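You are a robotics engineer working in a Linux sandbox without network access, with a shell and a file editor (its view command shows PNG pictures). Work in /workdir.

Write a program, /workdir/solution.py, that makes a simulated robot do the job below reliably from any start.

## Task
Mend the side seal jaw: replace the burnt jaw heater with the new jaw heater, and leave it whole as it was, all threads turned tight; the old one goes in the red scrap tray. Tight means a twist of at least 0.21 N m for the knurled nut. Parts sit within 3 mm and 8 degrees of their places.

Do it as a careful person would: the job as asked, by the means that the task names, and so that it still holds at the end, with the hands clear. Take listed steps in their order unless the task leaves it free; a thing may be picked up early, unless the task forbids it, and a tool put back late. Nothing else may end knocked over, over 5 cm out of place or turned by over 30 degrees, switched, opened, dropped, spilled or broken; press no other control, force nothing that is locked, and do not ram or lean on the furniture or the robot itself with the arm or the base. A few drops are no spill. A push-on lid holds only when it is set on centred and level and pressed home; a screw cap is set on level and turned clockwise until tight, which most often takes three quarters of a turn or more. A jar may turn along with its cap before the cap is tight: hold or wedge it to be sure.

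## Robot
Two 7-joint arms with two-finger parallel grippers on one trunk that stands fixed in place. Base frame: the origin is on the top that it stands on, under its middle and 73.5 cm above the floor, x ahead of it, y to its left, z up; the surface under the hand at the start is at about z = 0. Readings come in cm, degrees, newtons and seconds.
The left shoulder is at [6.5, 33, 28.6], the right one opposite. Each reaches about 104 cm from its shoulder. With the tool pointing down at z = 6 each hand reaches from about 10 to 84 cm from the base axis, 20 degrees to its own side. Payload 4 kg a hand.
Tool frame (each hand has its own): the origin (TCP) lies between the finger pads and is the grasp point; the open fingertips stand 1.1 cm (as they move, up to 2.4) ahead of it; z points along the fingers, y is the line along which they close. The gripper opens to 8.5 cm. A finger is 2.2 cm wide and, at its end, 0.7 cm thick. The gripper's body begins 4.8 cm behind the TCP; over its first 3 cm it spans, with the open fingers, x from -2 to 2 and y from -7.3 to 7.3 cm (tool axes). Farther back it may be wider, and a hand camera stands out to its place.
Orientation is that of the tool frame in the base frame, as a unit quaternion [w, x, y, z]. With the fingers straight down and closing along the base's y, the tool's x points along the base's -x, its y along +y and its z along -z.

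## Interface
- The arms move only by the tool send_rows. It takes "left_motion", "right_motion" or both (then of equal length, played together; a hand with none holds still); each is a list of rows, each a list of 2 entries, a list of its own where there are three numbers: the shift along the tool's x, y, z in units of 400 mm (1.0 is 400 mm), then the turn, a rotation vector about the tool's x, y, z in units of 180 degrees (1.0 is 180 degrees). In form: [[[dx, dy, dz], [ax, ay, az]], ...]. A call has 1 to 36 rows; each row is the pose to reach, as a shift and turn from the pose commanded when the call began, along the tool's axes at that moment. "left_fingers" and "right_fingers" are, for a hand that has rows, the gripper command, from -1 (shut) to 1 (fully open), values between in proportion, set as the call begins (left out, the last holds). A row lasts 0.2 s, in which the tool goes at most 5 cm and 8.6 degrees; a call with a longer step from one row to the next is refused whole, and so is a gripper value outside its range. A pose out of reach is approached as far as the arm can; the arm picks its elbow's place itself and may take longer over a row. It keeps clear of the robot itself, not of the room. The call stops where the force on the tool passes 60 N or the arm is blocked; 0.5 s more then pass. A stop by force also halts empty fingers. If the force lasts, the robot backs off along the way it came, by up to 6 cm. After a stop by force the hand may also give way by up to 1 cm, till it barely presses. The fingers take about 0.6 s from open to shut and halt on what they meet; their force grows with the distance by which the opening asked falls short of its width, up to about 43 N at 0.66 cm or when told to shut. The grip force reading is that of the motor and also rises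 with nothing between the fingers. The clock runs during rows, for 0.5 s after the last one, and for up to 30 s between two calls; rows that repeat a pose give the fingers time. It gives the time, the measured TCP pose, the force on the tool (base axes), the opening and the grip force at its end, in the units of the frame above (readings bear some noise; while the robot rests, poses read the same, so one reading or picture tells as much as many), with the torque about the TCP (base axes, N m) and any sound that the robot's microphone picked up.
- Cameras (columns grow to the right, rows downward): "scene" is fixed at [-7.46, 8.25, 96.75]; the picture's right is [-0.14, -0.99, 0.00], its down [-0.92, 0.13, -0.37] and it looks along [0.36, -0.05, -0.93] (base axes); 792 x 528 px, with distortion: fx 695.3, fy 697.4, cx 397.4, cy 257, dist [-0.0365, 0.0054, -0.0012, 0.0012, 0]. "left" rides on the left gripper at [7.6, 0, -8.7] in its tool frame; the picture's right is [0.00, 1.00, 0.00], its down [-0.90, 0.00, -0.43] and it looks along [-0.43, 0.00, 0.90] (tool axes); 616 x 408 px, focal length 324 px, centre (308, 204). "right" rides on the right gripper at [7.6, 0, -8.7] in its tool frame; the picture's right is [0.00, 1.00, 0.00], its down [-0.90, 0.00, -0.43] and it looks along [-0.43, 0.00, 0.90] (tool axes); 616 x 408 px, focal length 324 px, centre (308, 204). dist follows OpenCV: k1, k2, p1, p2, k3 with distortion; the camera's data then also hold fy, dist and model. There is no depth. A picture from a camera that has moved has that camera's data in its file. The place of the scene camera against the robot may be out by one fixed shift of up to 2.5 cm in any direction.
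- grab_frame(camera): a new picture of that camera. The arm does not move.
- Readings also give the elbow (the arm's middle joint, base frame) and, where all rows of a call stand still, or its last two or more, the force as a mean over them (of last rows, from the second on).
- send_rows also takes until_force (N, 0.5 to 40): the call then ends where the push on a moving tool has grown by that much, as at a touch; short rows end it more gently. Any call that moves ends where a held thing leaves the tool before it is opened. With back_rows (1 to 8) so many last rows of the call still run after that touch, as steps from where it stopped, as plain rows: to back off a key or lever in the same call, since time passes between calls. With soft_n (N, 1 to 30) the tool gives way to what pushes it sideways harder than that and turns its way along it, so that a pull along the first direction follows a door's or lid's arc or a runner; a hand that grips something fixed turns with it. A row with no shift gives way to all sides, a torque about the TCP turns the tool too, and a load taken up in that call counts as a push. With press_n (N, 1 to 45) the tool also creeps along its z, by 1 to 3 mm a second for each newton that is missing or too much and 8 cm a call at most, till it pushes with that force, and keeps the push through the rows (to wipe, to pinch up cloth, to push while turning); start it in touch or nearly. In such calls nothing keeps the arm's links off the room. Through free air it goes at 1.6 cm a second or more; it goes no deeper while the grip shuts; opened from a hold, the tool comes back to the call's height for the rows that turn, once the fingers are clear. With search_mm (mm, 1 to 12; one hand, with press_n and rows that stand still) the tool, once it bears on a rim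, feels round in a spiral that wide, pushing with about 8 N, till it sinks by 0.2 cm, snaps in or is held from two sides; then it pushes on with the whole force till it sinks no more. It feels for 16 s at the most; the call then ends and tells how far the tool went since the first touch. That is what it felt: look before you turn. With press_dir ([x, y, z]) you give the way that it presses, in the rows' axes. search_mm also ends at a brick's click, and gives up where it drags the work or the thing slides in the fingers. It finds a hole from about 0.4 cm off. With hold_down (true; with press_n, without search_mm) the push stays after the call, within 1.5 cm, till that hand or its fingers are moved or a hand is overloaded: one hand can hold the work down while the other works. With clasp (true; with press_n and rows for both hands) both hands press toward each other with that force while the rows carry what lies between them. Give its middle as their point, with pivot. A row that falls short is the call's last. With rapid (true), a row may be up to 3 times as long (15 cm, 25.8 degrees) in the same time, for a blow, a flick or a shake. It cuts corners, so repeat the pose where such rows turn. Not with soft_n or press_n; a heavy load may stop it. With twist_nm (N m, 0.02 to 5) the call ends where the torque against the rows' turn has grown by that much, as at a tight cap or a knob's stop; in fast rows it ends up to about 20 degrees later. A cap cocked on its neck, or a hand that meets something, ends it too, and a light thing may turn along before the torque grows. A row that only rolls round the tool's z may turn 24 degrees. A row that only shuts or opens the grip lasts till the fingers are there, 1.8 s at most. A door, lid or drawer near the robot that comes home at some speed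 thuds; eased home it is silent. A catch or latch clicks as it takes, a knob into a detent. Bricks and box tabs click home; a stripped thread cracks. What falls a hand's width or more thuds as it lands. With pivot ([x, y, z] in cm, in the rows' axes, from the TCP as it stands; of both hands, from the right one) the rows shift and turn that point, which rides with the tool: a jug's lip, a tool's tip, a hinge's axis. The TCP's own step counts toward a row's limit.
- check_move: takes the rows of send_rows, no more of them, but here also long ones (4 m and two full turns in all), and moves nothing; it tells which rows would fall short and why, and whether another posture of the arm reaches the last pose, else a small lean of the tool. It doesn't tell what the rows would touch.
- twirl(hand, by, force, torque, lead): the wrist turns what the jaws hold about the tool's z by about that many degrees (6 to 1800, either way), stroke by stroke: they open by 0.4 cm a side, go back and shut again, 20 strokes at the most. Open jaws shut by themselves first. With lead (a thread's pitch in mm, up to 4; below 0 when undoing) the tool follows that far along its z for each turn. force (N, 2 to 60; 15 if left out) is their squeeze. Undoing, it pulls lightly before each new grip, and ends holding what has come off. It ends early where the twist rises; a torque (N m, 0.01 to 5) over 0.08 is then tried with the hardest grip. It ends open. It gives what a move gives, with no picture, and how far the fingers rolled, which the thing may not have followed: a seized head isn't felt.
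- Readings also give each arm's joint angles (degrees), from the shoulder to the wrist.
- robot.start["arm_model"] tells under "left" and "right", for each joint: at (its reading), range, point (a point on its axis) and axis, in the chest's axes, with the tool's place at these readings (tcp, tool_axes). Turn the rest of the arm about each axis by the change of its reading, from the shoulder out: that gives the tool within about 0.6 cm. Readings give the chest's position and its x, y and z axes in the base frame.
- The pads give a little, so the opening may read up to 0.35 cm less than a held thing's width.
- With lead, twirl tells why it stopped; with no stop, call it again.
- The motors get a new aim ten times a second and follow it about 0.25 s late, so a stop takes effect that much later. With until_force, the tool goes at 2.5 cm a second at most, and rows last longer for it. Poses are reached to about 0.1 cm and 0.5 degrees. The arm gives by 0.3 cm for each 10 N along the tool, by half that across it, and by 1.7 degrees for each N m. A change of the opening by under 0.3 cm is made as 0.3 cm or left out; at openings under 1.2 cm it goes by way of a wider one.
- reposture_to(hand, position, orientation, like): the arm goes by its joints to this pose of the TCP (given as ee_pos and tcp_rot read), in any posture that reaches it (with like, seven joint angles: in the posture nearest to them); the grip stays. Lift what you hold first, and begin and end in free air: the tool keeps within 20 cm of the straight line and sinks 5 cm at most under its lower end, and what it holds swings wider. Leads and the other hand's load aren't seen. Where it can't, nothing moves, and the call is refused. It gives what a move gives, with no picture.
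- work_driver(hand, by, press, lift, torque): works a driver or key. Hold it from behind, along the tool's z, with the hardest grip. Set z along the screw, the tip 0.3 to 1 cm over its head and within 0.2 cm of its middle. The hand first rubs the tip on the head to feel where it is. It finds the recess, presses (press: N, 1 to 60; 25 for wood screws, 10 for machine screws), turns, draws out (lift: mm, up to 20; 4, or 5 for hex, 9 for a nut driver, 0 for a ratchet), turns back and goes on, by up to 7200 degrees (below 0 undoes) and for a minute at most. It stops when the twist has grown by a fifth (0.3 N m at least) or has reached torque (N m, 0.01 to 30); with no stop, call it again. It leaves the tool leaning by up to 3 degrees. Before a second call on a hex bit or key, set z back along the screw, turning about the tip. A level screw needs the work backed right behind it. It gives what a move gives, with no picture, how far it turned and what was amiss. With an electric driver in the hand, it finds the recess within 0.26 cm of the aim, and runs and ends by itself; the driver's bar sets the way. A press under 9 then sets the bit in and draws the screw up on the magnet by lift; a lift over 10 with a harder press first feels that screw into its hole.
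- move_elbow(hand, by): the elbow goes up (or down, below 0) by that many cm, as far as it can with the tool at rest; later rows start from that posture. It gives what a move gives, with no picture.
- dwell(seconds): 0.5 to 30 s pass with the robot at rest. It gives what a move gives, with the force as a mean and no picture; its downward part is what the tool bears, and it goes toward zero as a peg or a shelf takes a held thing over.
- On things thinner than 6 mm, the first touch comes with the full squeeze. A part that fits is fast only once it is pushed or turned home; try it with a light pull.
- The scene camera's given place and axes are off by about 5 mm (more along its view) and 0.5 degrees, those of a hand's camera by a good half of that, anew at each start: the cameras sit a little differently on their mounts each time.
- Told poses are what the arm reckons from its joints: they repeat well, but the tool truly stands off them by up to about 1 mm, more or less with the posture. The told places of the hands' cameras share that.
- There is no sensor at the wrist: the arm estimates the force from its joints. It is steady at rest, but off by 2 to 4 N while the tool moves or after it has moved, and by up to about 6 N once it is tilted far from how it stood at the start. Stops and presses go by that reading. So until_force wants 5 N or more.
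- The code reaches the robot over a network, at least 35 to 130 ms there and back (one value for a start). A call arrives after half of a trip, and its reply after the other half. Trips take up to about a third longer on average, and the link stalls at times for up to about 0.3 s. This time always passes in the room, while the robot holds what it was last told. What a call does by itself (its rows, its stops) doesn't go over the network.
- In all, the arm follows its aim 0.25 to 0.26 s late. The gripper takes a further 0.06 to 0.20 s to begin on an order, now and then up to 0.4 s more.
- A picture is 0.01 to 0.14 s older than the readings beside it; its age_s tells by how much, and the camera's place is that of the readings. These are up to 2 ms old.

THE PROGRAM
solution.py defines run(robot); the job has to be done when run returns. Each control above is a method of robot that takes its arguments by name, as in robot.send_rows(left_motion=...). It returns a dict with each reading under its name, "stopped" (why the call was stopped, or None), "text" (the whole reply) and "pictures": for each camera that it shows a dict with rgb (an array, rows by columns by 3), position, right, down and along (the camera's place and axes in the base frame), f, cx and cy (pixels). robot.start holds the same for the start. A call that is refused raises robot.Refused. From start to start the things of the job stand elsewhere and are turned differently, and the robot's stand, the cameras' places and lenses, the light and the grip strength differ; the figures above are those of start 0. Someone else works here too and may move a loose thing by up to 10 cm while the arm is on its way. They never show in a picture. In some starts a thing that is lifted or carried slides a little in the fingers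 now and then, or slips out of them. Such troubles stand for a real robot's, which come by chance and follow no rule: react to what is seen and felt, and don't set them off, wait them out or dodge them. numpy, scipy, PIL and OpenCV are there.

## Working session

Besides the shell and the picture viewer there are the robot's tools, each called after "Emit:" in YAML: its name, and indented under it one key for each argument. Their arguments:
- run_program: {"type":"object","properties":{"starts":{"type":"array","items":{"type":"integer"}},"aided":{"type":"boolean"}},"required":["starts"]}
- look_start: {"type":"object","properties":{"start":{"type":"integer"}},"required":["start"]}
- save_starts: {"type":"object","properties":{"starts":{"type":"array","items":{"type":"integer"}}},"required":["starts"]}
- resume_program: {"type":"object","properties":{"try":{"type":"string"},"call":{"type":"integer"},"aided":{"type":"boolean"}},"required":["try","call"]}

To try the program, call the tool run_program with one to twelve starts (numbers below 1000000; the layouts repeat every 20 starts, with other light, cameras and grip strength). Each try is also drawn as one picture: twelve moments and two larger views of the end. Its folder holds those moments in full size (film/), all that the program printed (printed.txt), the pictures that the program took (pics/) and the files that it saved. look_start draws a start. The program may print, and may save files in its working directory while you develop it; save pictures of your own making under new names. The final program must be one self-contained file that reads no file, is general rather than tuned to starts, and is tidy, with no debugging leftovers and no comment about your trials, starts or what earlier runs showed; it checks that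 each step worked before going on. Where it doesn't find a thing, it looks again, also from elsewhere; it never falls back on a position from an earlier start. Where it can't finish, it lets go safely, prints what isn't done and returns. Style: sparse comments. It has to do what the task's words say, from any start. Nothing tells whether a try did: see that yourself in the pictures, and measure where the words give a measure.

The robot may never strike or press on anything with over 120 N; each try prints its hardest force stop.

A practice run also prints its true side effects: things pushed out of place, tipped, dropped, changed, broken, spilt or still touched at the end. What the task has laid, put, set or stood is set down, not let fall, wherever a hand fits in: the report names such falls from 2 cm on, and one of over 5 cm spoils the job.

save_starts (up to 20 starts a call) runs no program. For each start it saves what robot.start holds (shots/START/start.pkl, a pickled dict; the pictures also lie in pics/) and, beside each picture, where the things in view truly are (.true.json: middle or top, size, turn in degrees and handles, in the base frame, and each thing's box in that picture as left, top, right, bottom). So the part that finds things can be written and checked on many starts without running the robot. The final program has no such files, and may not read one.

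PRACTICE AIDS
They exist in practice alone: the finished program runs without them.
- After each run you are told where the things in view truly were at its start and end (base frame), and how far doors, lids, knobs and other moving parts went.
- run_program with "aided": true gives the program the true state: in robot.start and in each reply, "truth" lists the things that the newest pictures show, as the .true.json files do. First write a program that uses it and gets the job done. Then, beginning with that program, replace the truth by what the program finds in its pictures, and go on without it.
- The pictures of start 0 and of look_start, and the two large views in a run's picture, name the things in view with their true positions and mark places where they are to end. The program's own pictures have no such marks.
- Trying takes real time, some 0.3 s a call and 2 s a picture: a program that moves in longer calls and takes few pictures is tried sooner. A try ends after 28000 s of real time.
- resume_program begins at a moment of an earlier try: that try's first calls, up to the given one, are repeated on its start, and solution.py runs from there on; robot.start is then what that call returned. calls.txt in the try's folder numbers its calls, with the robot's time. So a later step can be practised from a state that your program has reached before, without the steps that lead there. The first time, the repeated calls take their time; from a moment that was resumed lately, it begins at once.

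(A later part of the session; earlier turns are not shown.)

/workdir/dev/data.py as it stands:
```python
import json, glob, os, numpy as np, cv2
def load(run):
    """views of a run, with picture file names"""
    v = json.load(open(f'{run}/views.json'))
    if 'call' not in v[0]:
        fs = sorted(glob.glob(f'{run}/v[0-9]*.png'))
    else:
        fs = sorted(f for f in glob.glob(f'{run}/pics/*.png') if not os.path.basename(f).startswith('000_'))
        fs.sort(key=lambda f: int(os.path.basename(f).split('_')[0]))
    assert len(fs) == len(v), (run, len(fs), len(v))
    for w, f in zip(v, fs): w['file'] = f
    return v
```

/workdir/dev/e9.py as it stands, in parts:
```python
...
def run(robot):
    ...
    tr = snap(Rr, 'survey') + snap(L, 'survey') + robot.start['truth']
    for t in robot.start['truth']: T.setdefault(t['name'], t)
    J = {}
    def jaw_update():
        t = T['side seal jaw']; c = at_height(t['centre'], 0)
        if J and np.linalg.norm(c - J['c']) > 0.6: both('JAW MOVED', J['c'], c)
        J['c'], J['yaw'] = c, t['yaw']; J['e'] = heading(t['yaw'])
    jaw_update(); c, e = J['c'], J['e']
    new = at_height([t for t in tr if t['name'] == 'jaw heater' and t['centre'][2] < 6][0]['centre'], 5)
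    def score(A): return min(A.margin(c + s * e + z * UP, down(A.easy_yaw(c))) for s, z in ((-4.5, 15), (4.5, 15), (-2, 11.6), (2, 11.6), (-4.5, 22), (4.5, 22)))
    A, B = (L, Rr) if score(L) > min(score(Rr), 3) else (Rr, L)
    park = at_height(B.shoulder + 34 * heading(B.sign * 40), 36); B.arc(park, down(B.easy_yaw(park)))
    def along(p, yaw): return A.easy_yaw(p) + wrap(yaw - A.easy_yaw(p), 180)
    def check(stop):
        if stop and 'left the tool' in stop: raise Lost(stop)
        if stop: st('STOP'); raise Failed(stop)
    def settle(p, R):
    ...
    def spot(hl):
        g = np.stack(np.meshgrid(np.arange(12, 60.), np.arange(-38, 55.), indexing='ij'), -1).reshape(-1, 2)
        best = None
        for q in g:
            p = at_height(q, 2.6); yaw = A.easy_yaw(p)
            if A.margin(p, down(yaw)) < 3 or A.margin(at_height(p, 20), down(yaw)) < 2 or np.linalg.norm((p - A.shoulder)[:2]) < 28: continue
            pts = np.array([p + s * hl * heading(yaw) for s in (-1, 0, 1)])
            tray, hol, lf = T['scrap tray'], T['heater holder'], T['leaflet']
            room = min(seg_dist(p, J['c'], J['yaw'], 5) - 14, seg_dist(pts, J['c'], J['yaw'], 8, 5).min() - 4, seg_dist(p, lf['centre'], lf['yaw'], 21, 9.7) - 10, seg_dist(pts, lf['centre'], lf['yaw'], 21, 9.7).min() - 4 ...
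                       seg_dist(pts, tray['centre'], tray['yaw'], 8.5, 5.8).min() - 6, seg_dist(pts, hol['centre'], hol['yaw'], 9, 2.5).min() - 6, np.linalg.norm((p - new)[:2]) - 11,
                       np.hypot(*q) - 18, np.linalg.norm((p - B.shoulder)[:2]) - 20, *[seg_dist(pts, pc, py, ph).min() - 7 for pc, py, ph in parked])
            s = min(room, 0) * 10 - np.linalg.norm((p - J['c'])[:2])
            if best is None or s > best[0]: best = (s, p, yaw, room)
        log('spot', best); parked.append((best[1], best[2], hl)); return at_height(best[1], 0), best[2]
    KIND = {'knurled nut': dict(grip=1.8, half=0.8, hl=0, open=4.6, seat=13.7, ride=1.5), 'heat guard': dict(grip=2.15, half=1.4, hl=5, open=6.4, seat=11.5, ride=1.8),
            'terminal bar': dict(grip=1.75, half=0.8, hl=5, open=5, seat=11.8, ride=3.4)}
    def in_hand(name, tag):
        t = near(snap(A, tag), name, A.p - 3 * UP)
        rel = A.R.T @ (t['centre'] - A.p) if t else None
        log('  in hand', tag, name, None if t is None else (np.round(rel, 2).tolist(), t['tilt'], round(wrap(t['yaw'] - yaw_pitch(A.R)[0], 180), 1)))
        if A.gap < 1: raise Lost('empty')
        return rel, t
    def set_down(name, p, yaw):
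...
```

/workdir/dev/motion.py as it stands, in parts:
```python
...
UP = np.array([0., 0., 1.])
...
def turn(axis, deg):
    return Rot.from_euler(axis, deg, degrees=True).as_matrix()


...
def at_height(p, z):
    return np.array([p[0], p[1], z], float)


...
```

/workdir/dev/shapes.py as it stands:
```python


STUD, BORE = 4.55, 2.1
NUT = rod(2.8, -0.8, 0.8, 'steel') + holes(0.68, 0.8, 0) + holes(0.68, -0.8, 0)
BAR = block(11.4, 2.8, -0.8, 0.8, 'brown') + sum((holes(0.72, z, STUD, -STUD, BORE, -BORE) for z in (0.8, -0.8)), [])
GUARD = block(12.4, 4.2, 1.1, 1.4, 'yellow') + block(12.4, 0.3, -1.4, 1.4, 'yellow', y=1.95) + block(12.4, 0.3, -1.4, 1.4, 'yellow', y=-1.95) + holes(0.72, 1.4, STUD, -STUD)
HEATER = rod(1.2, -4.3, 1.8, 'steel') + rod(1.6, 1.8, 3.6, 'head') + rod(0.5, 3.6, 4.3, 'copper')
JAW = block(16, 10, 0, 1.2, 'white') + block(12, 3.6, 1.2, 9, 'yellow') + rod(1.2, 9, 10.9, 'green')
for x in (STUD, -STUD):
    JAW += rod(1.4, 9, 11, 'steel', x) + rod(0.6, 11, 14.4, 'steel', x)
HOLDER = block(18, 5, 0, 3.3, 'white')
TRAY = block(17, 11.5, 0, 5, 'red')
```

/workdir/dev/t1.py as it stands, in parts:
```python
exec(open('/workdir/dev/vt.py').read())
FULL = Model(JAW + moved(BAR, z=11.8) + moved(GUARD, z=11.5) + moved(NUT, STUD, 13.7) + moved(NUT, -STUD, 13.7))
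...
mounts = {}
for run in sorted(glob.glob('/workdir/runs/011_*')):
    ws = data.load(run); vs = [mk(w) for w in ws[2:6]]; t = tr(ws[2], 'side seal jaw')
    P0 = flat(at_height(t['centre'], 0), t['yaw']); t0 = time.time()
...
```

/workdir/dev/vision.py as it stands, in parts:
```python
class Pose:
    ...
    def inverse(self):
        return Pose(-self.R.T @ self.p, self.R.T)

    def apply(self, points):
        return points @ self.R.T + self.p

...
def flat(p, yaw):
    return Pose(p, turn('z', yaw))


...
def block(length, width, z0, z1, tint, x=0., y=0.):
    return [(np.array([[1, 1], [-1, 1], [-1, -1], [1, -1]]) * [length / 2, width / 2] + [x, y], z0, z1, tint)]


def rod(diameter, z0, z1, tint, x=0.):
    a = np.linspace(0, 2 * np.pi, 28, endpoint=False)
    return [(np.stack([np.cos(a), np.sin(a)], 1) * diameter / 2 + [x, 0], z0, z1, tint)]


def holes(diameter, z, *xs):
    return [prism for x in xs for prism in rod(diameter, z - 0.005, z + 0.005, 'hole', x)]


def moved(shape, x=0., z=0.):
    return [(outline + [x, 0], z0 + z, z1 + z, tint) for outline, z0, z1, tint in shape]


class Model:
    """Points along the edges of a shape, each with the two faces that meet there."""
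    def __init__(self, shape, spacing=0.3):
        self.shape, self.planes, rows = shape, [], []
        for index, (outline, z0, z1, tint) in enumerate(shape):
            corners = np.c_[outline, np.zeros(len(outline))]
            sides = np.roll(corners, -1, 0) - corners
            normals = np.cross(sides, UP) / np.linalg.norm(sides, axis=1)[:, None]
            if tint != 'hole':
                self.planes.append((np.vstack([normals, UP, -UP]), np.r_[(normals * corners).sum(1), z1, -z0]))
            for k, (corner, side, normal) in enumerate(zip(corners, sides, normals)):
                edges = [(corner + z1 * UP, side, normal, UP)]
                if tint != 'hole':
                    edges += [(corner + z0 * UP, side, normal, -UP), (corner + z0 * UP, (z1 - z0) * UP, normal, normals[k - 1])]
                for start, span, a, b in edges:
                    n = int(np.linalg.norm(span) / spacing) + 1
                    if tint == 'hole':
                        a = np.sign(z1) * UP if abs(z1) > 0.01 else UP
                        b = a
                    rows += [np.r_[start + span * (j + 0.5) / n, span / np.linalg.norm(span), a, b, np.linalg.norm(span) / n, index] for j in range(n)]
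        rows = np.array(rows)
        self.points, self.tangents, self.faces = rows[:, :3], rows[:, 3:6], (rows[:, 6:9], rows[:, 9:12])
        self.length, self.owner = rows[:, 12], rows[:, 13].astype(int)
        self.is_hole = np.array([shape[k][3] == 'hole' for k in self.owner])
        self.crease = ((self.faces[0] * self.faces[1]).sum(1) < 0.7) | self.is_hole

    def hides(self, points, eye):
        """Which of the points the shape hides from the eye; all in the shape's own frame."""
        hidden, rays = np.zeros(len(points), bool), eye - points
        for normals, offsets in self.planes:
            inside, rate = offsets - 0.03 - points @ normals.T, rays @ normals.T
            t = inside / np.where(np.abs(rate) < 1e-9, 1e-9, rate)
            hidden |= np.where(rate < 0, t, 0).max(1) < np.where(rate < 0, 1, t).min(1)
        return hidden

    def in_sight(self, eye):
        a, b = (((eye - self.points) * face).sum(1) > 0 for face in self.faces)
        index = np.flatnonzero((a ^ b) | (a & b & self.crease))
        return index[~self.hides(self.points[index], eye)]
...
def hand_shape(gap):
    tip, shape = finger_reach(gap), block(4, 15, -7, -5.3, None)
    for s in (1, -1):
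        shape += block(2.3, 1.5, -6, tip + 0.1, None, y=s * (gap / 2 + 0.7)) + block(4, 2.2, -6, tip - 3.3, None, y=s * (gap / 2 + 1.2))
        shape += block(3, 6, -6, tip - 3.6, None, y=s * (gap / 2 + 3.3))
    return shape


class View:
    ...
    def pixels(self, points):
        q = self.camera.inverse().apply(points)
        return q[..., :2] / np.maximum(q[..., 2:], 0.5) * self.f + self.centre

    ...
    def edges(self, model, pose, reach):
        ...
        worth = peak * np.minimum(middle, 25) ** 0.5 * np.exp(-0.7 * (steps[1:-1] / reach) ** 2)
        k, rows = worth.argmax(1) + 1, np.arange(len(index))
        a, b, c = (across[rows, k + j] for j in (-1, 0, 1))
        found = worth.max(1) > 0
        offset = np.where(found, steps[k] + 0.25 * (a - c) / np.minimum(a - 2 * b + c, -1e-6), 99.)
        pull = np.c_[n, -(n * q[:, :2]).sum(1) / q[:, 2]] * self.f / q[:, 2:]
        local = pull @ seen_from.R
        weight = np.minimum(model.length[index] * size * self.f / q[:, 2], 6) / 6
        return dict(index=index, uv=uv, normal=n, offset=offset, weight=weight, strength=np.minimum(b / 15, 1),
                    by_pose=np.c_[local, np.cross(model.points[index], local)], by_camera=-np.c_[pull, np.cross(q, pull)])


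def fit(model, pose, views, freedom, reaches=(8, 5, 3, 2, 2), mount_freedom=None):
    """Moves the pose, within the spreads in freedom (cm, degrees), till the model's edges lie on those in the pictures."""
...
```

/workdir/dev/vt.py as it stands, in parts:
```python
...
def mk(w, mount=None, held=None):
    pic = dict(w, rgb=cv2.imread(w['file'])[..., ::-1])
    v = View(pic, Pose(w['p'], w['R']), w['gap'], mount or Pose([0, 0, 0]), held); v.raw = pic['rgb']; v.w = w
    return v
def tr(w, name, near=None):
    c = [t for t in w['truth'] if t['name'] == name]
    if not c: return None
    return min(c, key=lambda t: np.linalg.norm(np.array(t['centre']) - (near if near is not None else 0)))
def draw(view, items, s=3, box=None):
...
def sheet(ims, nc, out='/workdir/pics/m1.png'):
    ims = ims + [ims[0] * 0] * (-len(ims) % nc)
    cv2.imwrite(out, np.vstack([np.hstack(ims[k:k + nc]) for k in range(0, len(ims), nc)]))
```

View /workdir/pics/m1.png

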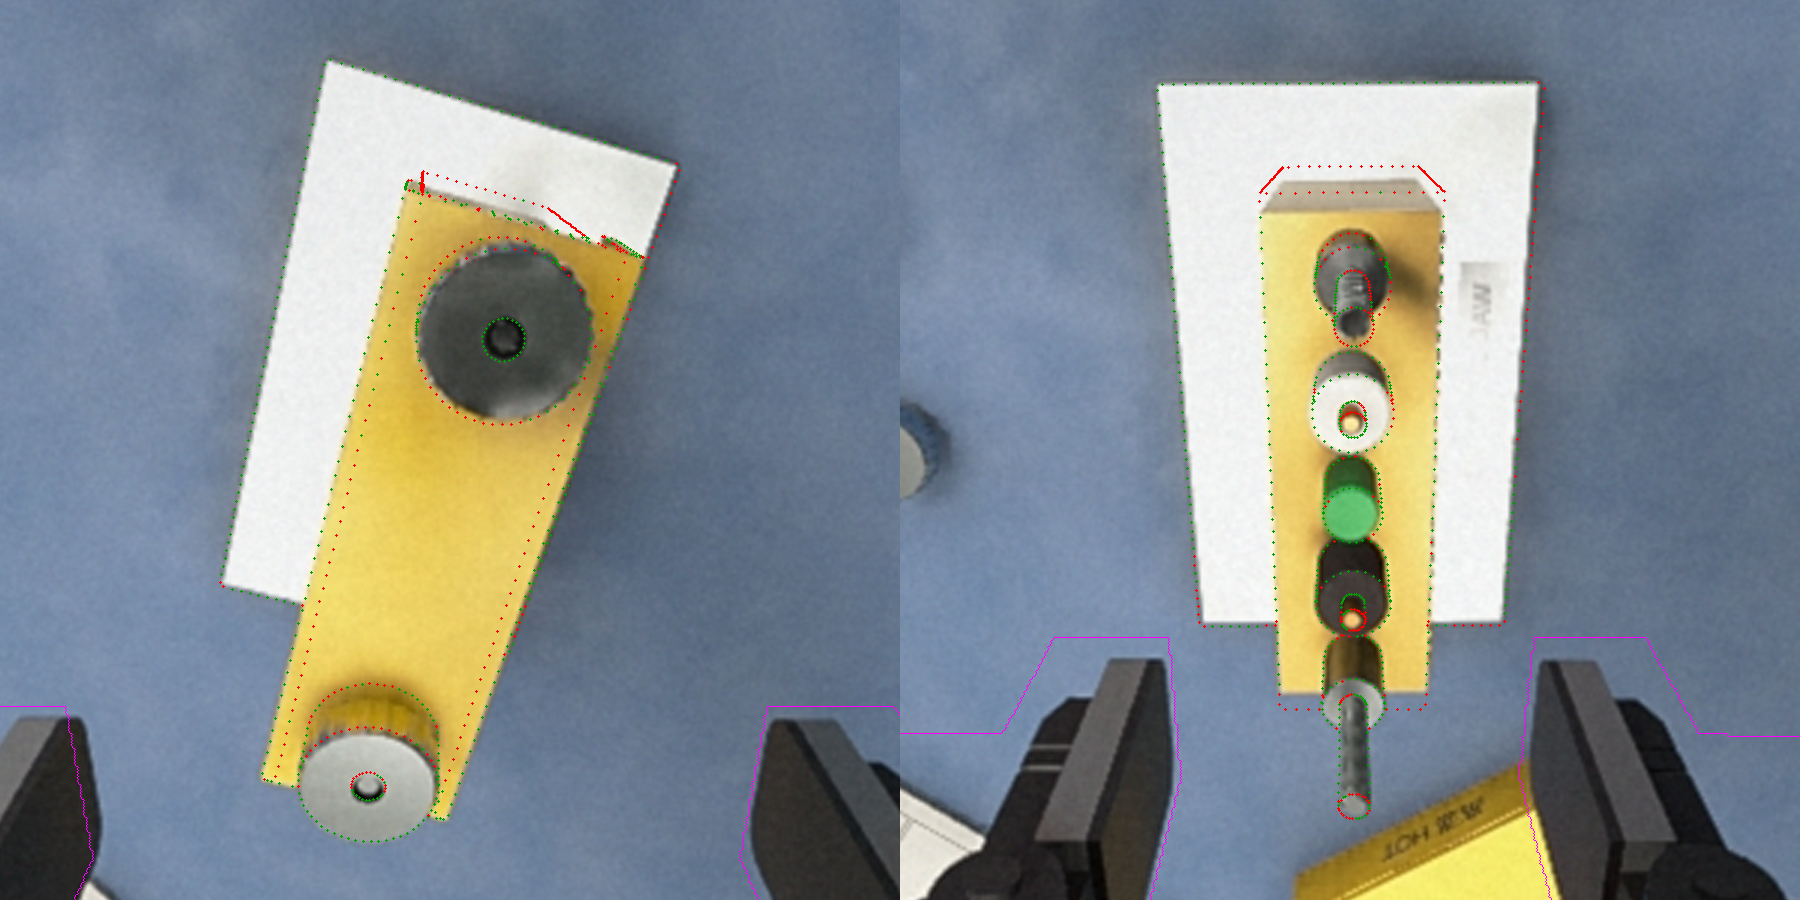

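```bash
cd /workdir; python3 - <<'EOF'
s=open('dev/vision.py').read()
s=s.replace('''def holes(diameter, z, *xs):
    return [prism for x in xs for prism in rod(diameter, z - 0.005, z + 0.005, 'hole', x)]
''','''def holes(diameter, z, xs=(0,), facing=1):
    return [prism for x in xs for prism in rod(diameter, z, z + 0.005 * facing, 'hole', x)]
''')
old=s[s.index("                edges = [(corner + z1 * UP"):s.index("    def hides(")]
new='''                if tint == 'hole':
                    edges = [(corner + z1 * UP, side, *[np.sign(z1 - z0) * UP] * 2)]
                else:
                    edges = [(corner + z1 * UP, side, normal, UP), (corner + z0 * UP, side, normal, -UP),
                             (corner + z0 * UP, (z1 - z0) * UP, normal, normals[k - 1])]
                for start, span, a, b in edges:
                    length = np.linalg.norm(span)
                    n = int(length / spacing + 0.987)
                    rows += [np.r_[start + span * (j + 0.5) / n, span / length, a, b, length / n, index] for j in range(n)]
        rows = np.array(rows)
        p, a, b = rows[:, :3], rows[:, 6:9] * 0.02, rows[:, 9:12] * 0.02
        flush = (self.contains(p + a - b) | self.contains(p - a + b)) & ~self.contains(p + a + b) & ((a * b).sum(1) < 1e-4)
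        rows = rows[~flush]
        self.points, self.tangents, self.faces = rows[:, :3], rows[:, 3:6], (rows[:, 6:9], rows[:, 9:12])
        self.length, self.owner = rows[:, 12], rows[:, 13].astype(int)
        self.tints = np.array([prism[3] for prism in shape])[self.owner]
        self.crease = ((self.faces[0] * self.faces[1]).sum(1) < 0.7) | (self.tints == 'hole')

    def contains(self, points):
        return np.any([(points @ normals.T < offsets).all(1) for normals, offsets in self.planes], 0)

'''
s=s.replace(old,new)
s=s.replace('''        shape += block(2.3, 1.5, -6, tip + 0.1, None, y=s * (gap / 2 + 0.7)) + block(4, 2.2, -6, tip - 3.3, None, y=s * (gap / 2 + 1.2))
        shape += block(3, 6, -6, tip - 3.6, None, y=s * (gap / 2 + 3.3))''','''        shape += block(2.3, 1.4, -6, tip + 0.1, None, y=s * (gap / 2 + 0.65)) + block(3, 2, -6, tip - 3.3, None, y=s * (gap / 2 + 1.1))
        shape += block(2.6, 6, -6, tip - 4, None, y=s * (gap / 2 + 3.3))''')
open('dev/vision.py','w').write(s)
s=open('dev/shapes.py').read()
s=s.replace("holes(0.68, 0.8, 0) + holes(0.68, -0.8, 0)","holes(0.68, 0.8) + holes(0.68, -0.8, facing=-1)").replace("sum((holes(0.72, z, STUD, -STUD, BORE, -BORE) for z in (0.8, -0.8)), [])","holes(0.72, 0.8, (STUD, -STUD, BORE, -BORE))").replace("1.4, STUD, -STUD)","1.4, (STUD, -STUD))")
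open('dev/shapes.py','w').write(s)
EOF
cat > dev/t2.py <<'EOF'
exec(open('/workdir/dev/vt.py').read())
D = dict(pl=16, pw=10, ph=1.1, bl=11.2, bw=3.5, bz=9, gl=12.4, gw=4.2, gz=12.9, gt=0.3, gb=10.1, nd=2.72, nz=14.5, nh=0.66, sx=4.55, spd=1.4, spz=11, sd=0.56, sz=14.4, hx=2.1, hd=1.56, hz=10.8, pd=0.42, pz=11.5, prd=1.2, prz=10.9,
         rl=11.4, rw=2.8, rz=12.6, rh=0.72, rh2=0.72, gh=0.72)
def shapes(d):
    g = type('d', (), d)
    base = block(g.pl, g.pw, 0, g.ph, 'w') + block(g.bl, g.bw, g.ph, g.bz, 'y') + rod(g.prd, g.bz, g.prz, 'g')
    for s in (1, -1): base += rod(g.spd, g.bz, g.spz, 's', s * g.sx) + rod(g.sd, g.spz, g.sz, 's', s * g.sx) + rod(g.hd, g.bz, g.hz, 'h', s * g.hx) + rod(g.pd, g.hz, g.pz, 'c', s * g.hx)
    bar = block(g.rl, g.rw, 11, g.rz, 'b') + holes(g.rh, g.rz, (g.sx, -g.sx)) + holes(g.rh2, g.rz, (g.hx, -g.hx))
    guard = block(g.gl, g.gw, g.gz - g.gt, g.gz, 'y') + holes(g.gh, g.gz, (g.sx, -g.sx))
    for s in (1, -1): guard += block(g.gl, g.gt, g.gb, g.gz - g.gt, 'y', y=s * (g.gw - g.gt) / 2)
    nuts = rod(g.nd, 12.9, g.nz, 's', g.sx) + rod(g.nd, 12.9, g.nz, 's', -g.sx) + holes(g.nh, g.nz, (g.sx, -g.sx))
    return dict(bare=base, bar=base + bar, guard=base + bar + guard, full=base + bar + guard + nuts)
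runs = [data.load(r) for r in sorted(glob.glob('/workdir/runs/011_*'))]
keys = list(D)
for it in range(3):
    M = {k: Model(s) for k, s in shapes(D).items()}
    dP = {k: [] for k in M}
    for key in keys:
        for k, s in shapes({**D, key: D[key] + 1e-4}).items():
            m = Model(s); dP[k].append((m.points - M[k].points) / 1e-4 if m.points.shape == M[k].points.shape else M[k].points * 0)
    dP = {k: np.array(v) for k, v in dP.items()}
    H = np.eye(len(keys)) / 0.2 ** 2; g = np.zeros(len(keys))
    for ws in runs:
        vs = [mk(w) for w in ws[2:6]]; t = tr(ws[2], 'side seal jaw'); P0 = flat(at_height(t['centre'], 0), t['yaw'])
        P = fit(M['full'], P0, vs, [1, 1, .01, .01, .01, 3], (10, 8, 6, 4, 3, 2, 2), [.4, .4, .4, .5, .5, .5]); m = vs[0].told.inverse() * vs[0].camera
        groups = [('full', P, vs)]
        js = [w for w in ws if w['tag'] == 'jaw']
        for k, w in (('guard', js[2]), ('bar', js[3]), ('bare', [w for w in ws if w['tag'] == 'bare'][0])):
            v = mk(w, m); groups.append((k, fit(M[k], P, [v], [1, 1, .01, .01, .01, 3]), [v]))
        Js, rs = [], []
        for gi, (k, Pk, vv) in enumerate(groups):
            for v in vv:
                e = v.edges(M[k], Pk, 2); w = np.sqrt(e['weight'] * e['strength']) * np.maximum(1 - (e['offset'] / 2) ** 2, 0)
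                Jd = np.einsum('kni,ni->nk', dP[k][:, e['index']], e['by_pose'][:, :3]); Jp = np.zeros((len(w), 12)); Jp[:, gi * 3:gi * 3 + 3] = e['by_pose'][:, [0, 1, 5]]
                Js.append(np.c_[Jd, e['by_camera'], Jp] * w[:, None]); rs.append(e['offset'] * w)
        J, r = np.vstack(Js), np.concatenate(rs); n = len(keys); A = J.T @ J + 1e-3 * np.eye(J.shape[1]); b = J.T @ r
        S = A[:n, n:] @ np.linalg.inv(A[n:, n:]); H += A[:n, :n] - S @ A[n:, :n]; g += b[:n] - S @ b[n:]
    for k in ('gz', 'gl', 'bz', 'rz'): H[keys.index(k), keys.index(k)] += 1e8
    step = np.linalg.solve(H, g); D = {k: D[k] + s for k, s in zip(keys, step)}
    print({k: round(float(v), 2) for k, v in D.items()})
EOF
time python3 dev/t2.py
```

```text
{'pl': 15.91, 'pw': 9.86, 'ph': 1.14, 'bl': 11.2, 'bw': 3.52, 'bz': 9.0, 'gl': 12.4, 'gw': 4.2, 'gz': 12.9, 'gt': 0.27, 'gb': 10.12, 'nd': 2.71, 'nz': 14.5, 'nh': 0.67, 'sx': 4.56, 'spd': 1.38, 'spz': 10.98, 'sd': 0.55, 'sz': 14.35, 'hx': 2.1, 'hd': 1.58, 'hz': 10.86, 'pd': 0.41, 'pz': 11.51, 'prd': 1.18, 'prz': 10.9, 'rl': 11.37, 'rw': 2.81, 'rz': 12.6, 'rh': 0.71, 'rh2': 0.81, 'gh': 0.75}
{'pl': 15.87, 'pw': 9.81, 'ph': 1.18, 'bl': 11.2, 'bw': 3.54, 'bz': 9.0, 'gl': 12.4, 'gw': 4.19, 'gz': 12.9, 'gt': 0.26, 'gb': 10.11, 'nd': 2.7, 'nz': 14.51, 'nh': 0.66, 'sx': 4.57, 'spd': 1.38, 'spz': 10.95, 'sd': 0.54, 'sz': 14.33, 'hx': 2.1, 'hd': 1.59, 'hz': 10.85, 'pd': 0.39, 'pz': 11.53, 'prd': 1.17, 'prz': 10.89, 'rl': 11.35, 'rw': 2.81, 'rz': 12.6, 'rh': 0.71, 'rh2': 0.84, 'gh': 0.79}
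{'pl': 15.86, 'pw': 9.8, 'ph': 1.2, 'bl': 11.19, 'bw': 3.55, 'bz': 9.0, 'gl': 12.4, 'gw': 4.19, 'gz': 12.9, 'gt': 0.26, 'gb': 10.09, 'nd': 2.69, 'nz': 14.52, 'nh': 0.66, 'sx': 4.58, 'spd': 1.37, 'spz': 10.94, 'sd': 0.54, 'sz': 14.3, 'hx': 2.09, 'hd': 1.59, 'hz': 10.85, 'pd': 0.38, 'pz': 11.55, 'prd': 1.17, 'prz': 10.88, 'rl': 11.35, 'rw': 2.81, 'rz': 12.6, 'rh': 0.73, 'rh2': 0.84, 'gh': 0.8}
real	0m38.226s
user	0m37.943s
sys	0m0.174s
```

```bash
cd /workdir; cat > dev/shapes.py <<'EOF'


STUD, BORE, SOCKET = 4.58, 2.1, 6.7
NUT = rod(2.7, -0.8, 0.8, 'steel') + holes(0.66, 0.8) + holes(0.66, -0.8, facing=-1)
BAR = block(11.36, 2.8, -0.8, 0.8, 'brown') + holes(0.73, 0.8, (STUD, -STUD)) + holes(0.84, 0.8, (BORE, -BORE))
GUARD = (block(12.4, 4.2, 1.14, 1.4, 'yellow') + holes(0.8, 1.4, (STUD, -STUD))
         + block(12.4, 0.26, -1.4, 1.14, 'yellow', y=1.97) + block(12.4, 0.26, -1.4, 1.14, 'yellow', y=-1.97))
HEATER = rod(1.2, -4.3, 1.8, 'steel') + rod(1.59, 1.8, 3.64, 'head') + rod(0.39, 3.64, 4.33, 'copper')
JAW = block(15.86, 9.8, 0, 1.2, 'white') + block(11.2, 3.55, 1.2, 9, 'yellow') + rod(1.17, 9, 10.88, 'green')
for x in (STUD, -STUD):
    JAW += rod(1.37, 9, 10.95, 'steel', x) + rod(0.54, 10.95, 14.3, 'steel', x)
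HOLDER = block(18, 5, 0, 3.3, 'white') + holes(1.35, 3.3, (-SOCKET, 2.25, 6.75)) + holes(0.75, 3.3, (-2.25,))
TRAY = block(17, 11.5, 0, 5, 'red')
EOF
cat > dev/t3.py <<'EOF'
exec(open('/workdir/dev/vt.py').read())
FULL = Model(JAW + moved(BAR, z=11.8) + moved(GUARD, z=11.5) + moved(NUT, STUD, 13.7) + moved(NUT, -STUD, 13.7))
ds = []; hs = []
for f in glob.glob('/workdir/shots/*/pics/*scene*.true.json'):
    T = json.load(open(f))['things']; n = [t['centre'] for t in T if t['name'] == 'knurled nut']
    if len(n) == 2: ds.append(np.linalg.norm(np.subtract(*n)) / 2)
    h = [t for t in T if t['name'] == 'heater holder']; n = [t['centre'] for t in T if t['name'] == 'jaw heater' and t['centre'][2] < 6]
    if h and n: hs.append(turn('z', h[0]['yaw']).T @ np.subtract(n[0], h[0]['centre']))
print(np.mean(ds), np.mean(hs, 0), np.std(hs, 0))
ims = []
for run in sorted(glob.glob('/workdir/runs/011_*'))[1:4]:
    ws = data.load(run); vs = [mk(w) for w in ws[2:6]]; t = tr(ws[2], 'side seal jaw')
    P = fit(FULL, flat(at_height(t['centre'], 0), t['yaw']), vs, [1, 1, .01, .01, .01, 3], (10, 8, 6, 4, 3, 2, 2), [.4, .4, .4, .5, .5, .5]); m = vs[0].told.inverse() * vs[0].camera
    w = [w for w in ws if w['tag'] == 'holder'][1]; v = mk(w, m); t = tr(w, 'heater holder'); M = Model(HOLDER + moved(HEATER, -SOCKET, 5))
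    P = fit(M, flat(at_height(t['centre'], 0), t['yaw']), [v], [1, 1, .01, .01, .01, 3]); ims.append(draw(v, [(M, P)], 2, (450, 300)))
    w = [w for w in ws if w['tag'] == 'tray'][0]; v = mk(w, m); t = tr(w, 'scrap tray'); M = Model(TRAY); H = Model(HEATER)
    Ph = fit(H, v.tool * Pose([0, 0, 4.4], turn('x', 180)), [v], [.3, .05, .5, .5, 3, .01])
    ims.append(draw(v, [(M, flat(at_height(t['centre'], 0), t['yaw'])), (H, Ph)], 2, (450, 300)))
sheet(ims, 2)
EOF
python3 dev/t3.py
```

```text
4.59437364357797 [-6.74 -0.01  3.3 ] [0.04 0.05 0.  ]
```

View /workdir/pics/m1.png

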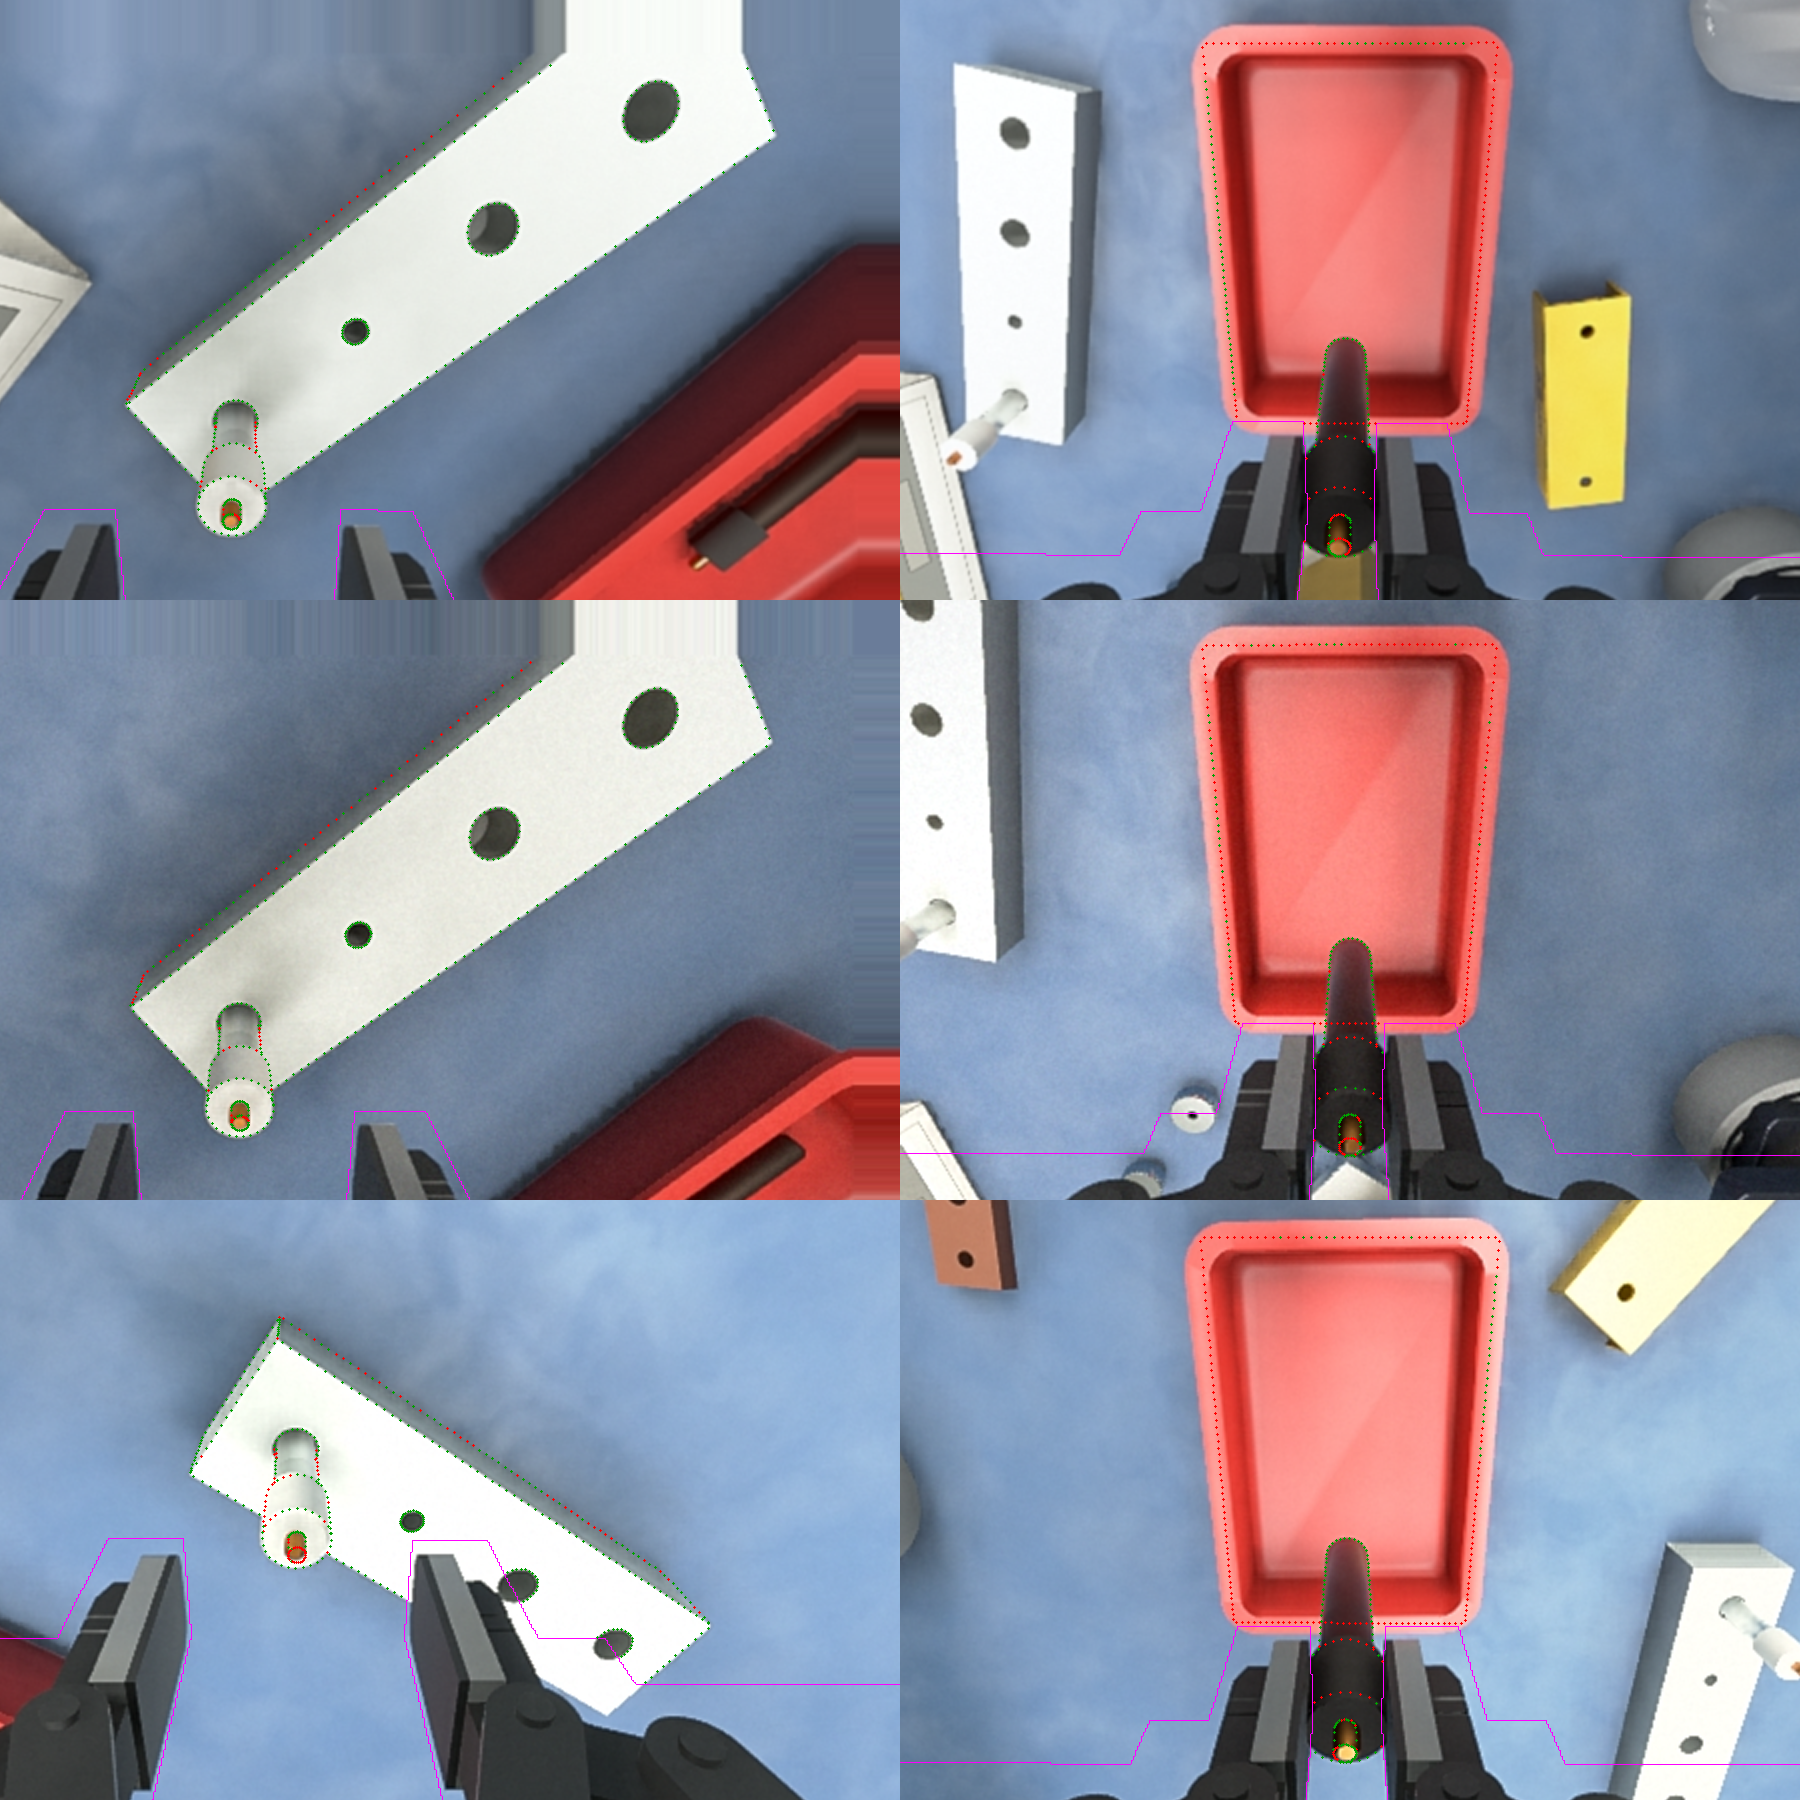

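```bash
cd /workdir; sed -i 's/^STUD, BORE, SOCKET = .*/STUD, BORE, SOCKET = 4.59, 2.1, 6.75/; s/^TRAY = .*/TRAY = block(18.1, 12.6, 4.6, 5, '"'red'"') + block(15.6, 10.1, 5, 5.005, '"'hole'"')/' dev/shapes.py
cat > dev/t4.py <<'EOF'
exec(open('/workdir/dev/vt.py').read())
rng = np.random.default_rng(0)
S = {}
for run in sorted(glob.glob('/workdir/runs/011_*') + glob.glob('/workdir/runs/009_*')):
    ws = data.load(run)
    for w in ws[2:]:
        if w['tag'] not in ('calib', 'jaw', 'bare', 'holder', 'tray done') and not w['tag'].startswith('table'): continue
        v = mk(w)
        def add(name, pts):
            uv = v.pixels(pts); ok = (np.abs(uv - [308, 204]) < [300, 200]).all(1); uv = uv[ok]
            if len(uv):
                ij = tuple(np.round(uv[:, ::-1]).astype(int).T); S.setdefault(name, []).append(v.rgb[ij][v.clear[ij] > 0])
        def on(t, xs, ys, z): return flat(at_height(t['centre'], 0), t['yaw']).apply(np.array([[x, y, z] for x in xs for y in ys], float))
        if w['tag'] in ('calib', 'jaw') and tr(w, 'heat guard') and tr(w, 'heat guard')['centre'][2] > 10: add('guard', on(tr(w, 'heat guard'), [-1.5, 0, 1.5], [-1.4, 1.4], 12.9))
        if w['tag'] == 'table:heat guard': add('guard', on(tr(w, 'heat guard'), [-3, 0, 3], [-1.4, 1.4], 2.8))
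        if w['tag'] == 'table:terminal bar': add('bar', on(tr(w, 'terminal bar'), [-3.3, 0, 3.3], [-0.7, 0.7], 1.6))
        if w['tag'] == 'bare': add('plate', on(tr(w, 'side seal jaw'), [-5, 0, 5], [-4.2], 1.2)); add('brass', on(tr(w, 'side seal jaw'), [-3.3, 0, 3.3], [-1.3, 1.3], 9))
        if w['tag'] == 'holder' and tr(w, 'heater holder'): add('holder', on(tr(w, 'heater holder'), [0, 4.5], [-1.4, 1.4], 3.3))
        if w['tag'] == 'tray done' and tr(w, 'scrap tray'): add('tray', on(tr(w, 'scrap tray'), [-4, 0, 4], [-3, 3, -5.6, 5.6], 5))
        if w['tag'] == 'table:knurled nut':
            t = tr(w, 'knurled nut', np.array(w['p'])); add('nut', on(t, [-.6, .6], [-.6, .6], 1.6)); add('table', on(t, [-3.5, 3.5], [-3.5, 3.5], 0))
        if w['tag'] == 'table:terminal bar': add('table', on(tr(w, 'terminal bar'), [-4, 0, 4], [-3, 3], 0))
for k, c in S.items():
    c = np.vstack(c); r, g, b = c.T; s = c.sum(1) + 20; q = lambda x: np.round(np.percentile(x, [0, 2, 20, 50, 80, 98, 100]), 3).tolist()
    print(k, len(c), '\n  lum', q(s / 3), '\n  b-r', q((b - r) / s), '\n  b-g', q((b - g) / s), '\n  r-g', q((r - g) / s))
EOF
python3 dev/t4.py
```

```text
guard 1046 
  lum [100.66, 137.129, 174.002, 196.398, 216.402, 238.411, 260.734] 
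  b-r [-0.409, -0.372, -0.31, -0.245, -0.176, -0.082, -0.003] 
  b-g [-0.33, -0.294, -0.255, -0.21, -0.161, -0.082, -0.003] 
  r-g [-0.006, -0.001, 0.009, 0.037, 0.058, 0.093, 0.119]
holder 162 
  lum [210.251, 215.663, 234.814, 247.455, 260.753, 261.503, 261.647] 
  b-r [-0.047, -0.042, -0.012, -0.0, 0.003, 0.013, 0.016] 
  b-g [-0.03, -0.025, -0.015, -0.008, 0.0, 0.003, 0.004] 
  r-g [-0.024, -0.02, -0.008, -0.002, 0.0, 0.016, 0.018]
nut 176 
  lum [86.958, 105.741, 125.891, 166.713, 240.95, 261.535, 261.643] 
  b-r [-0.223, -0.131, -0.011, 0.0, 0.012, 0.022, 0.025] 
  b-g [-0.166, -0.102, -0.026, -0.012, -0.003, 0.003, 0.005] 
  r-g [-0.041, -0.035, -0.021, -0.012, -0.001, 0.032, 0.06]
table 319 
  lum [91.336, 103.378, 124.704, 141.259, 158.521, 189.204, 201.124] 
  b-r [-0.23, 0.056, 0.093, 0.112, 0.128, 0.143, 0.149] 
  b-g [-0.17, 0.034, 0.051, 0.062, 0.071, 0.082, 0.087] 
  r-g [-0.072, -0.067, -0.057, -0.05, -0.04, -0.023, 0.06]
bar 144 
  lum [77.321, 84.145, 106.25, 125.129, 148.554, 170.193, 182.427] 
  b-r [-0.236, -0.227, -0.2, -0.172, -0.14, -0.119, -0.109] 
  b-g [-0.08, -0.07, -0.06, -0.05, -0.038, -0.03, -0.021] 
  r-g [0.085, 0.089, 0.101, 0.124, 0.14, 0.156, 0.159]
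plate 72 
  lum [174.784, 181.966, 229.199, 248.107, 256.72, 261.167, 261.578] 
  b-r [-0.047, -0.039, -0.011, 0.001, 0.006, 0.017, 0.019] 
  b-g [-0.035, -0.029, -0.011, -0.001, 0.001, 0.004, 0.007] 
  r-g [-0.025, -0.019, -0.006, -0.002, 0.0, 0.015, 0.017]
brass 144 
  lum [115.421, 123.65, 168.091, 193.991, 219.579, 247.102, 257.83] 
  b-r [-0.309, -0.294, -0.245, -0.213, -0.138, -0.023, -0.008] 
  b-g [-0.196, -0.191, -0.179, -0.166, -0.122, -0.019, -0.008] 
  r-g [-0.003, -0.002, 0.016, 0.047, 0.07, 0.105, 0.122]
tray 144 
  lum [71.67, 77.284, 139.835, 163.469, 179.64, 199.246, 208.686] 
  b-r [-0.588, -0.554, -0.304, -0.247, -0.211, -0.157, -0.126] 
  b-g [-0.032, -0.029, -0.02, -0.014, -0.008, 0.001, 0.003] 
  r-g [0.126, 0.151, 0.201, 0.233, 0.284, 0.531, 0.571]
```

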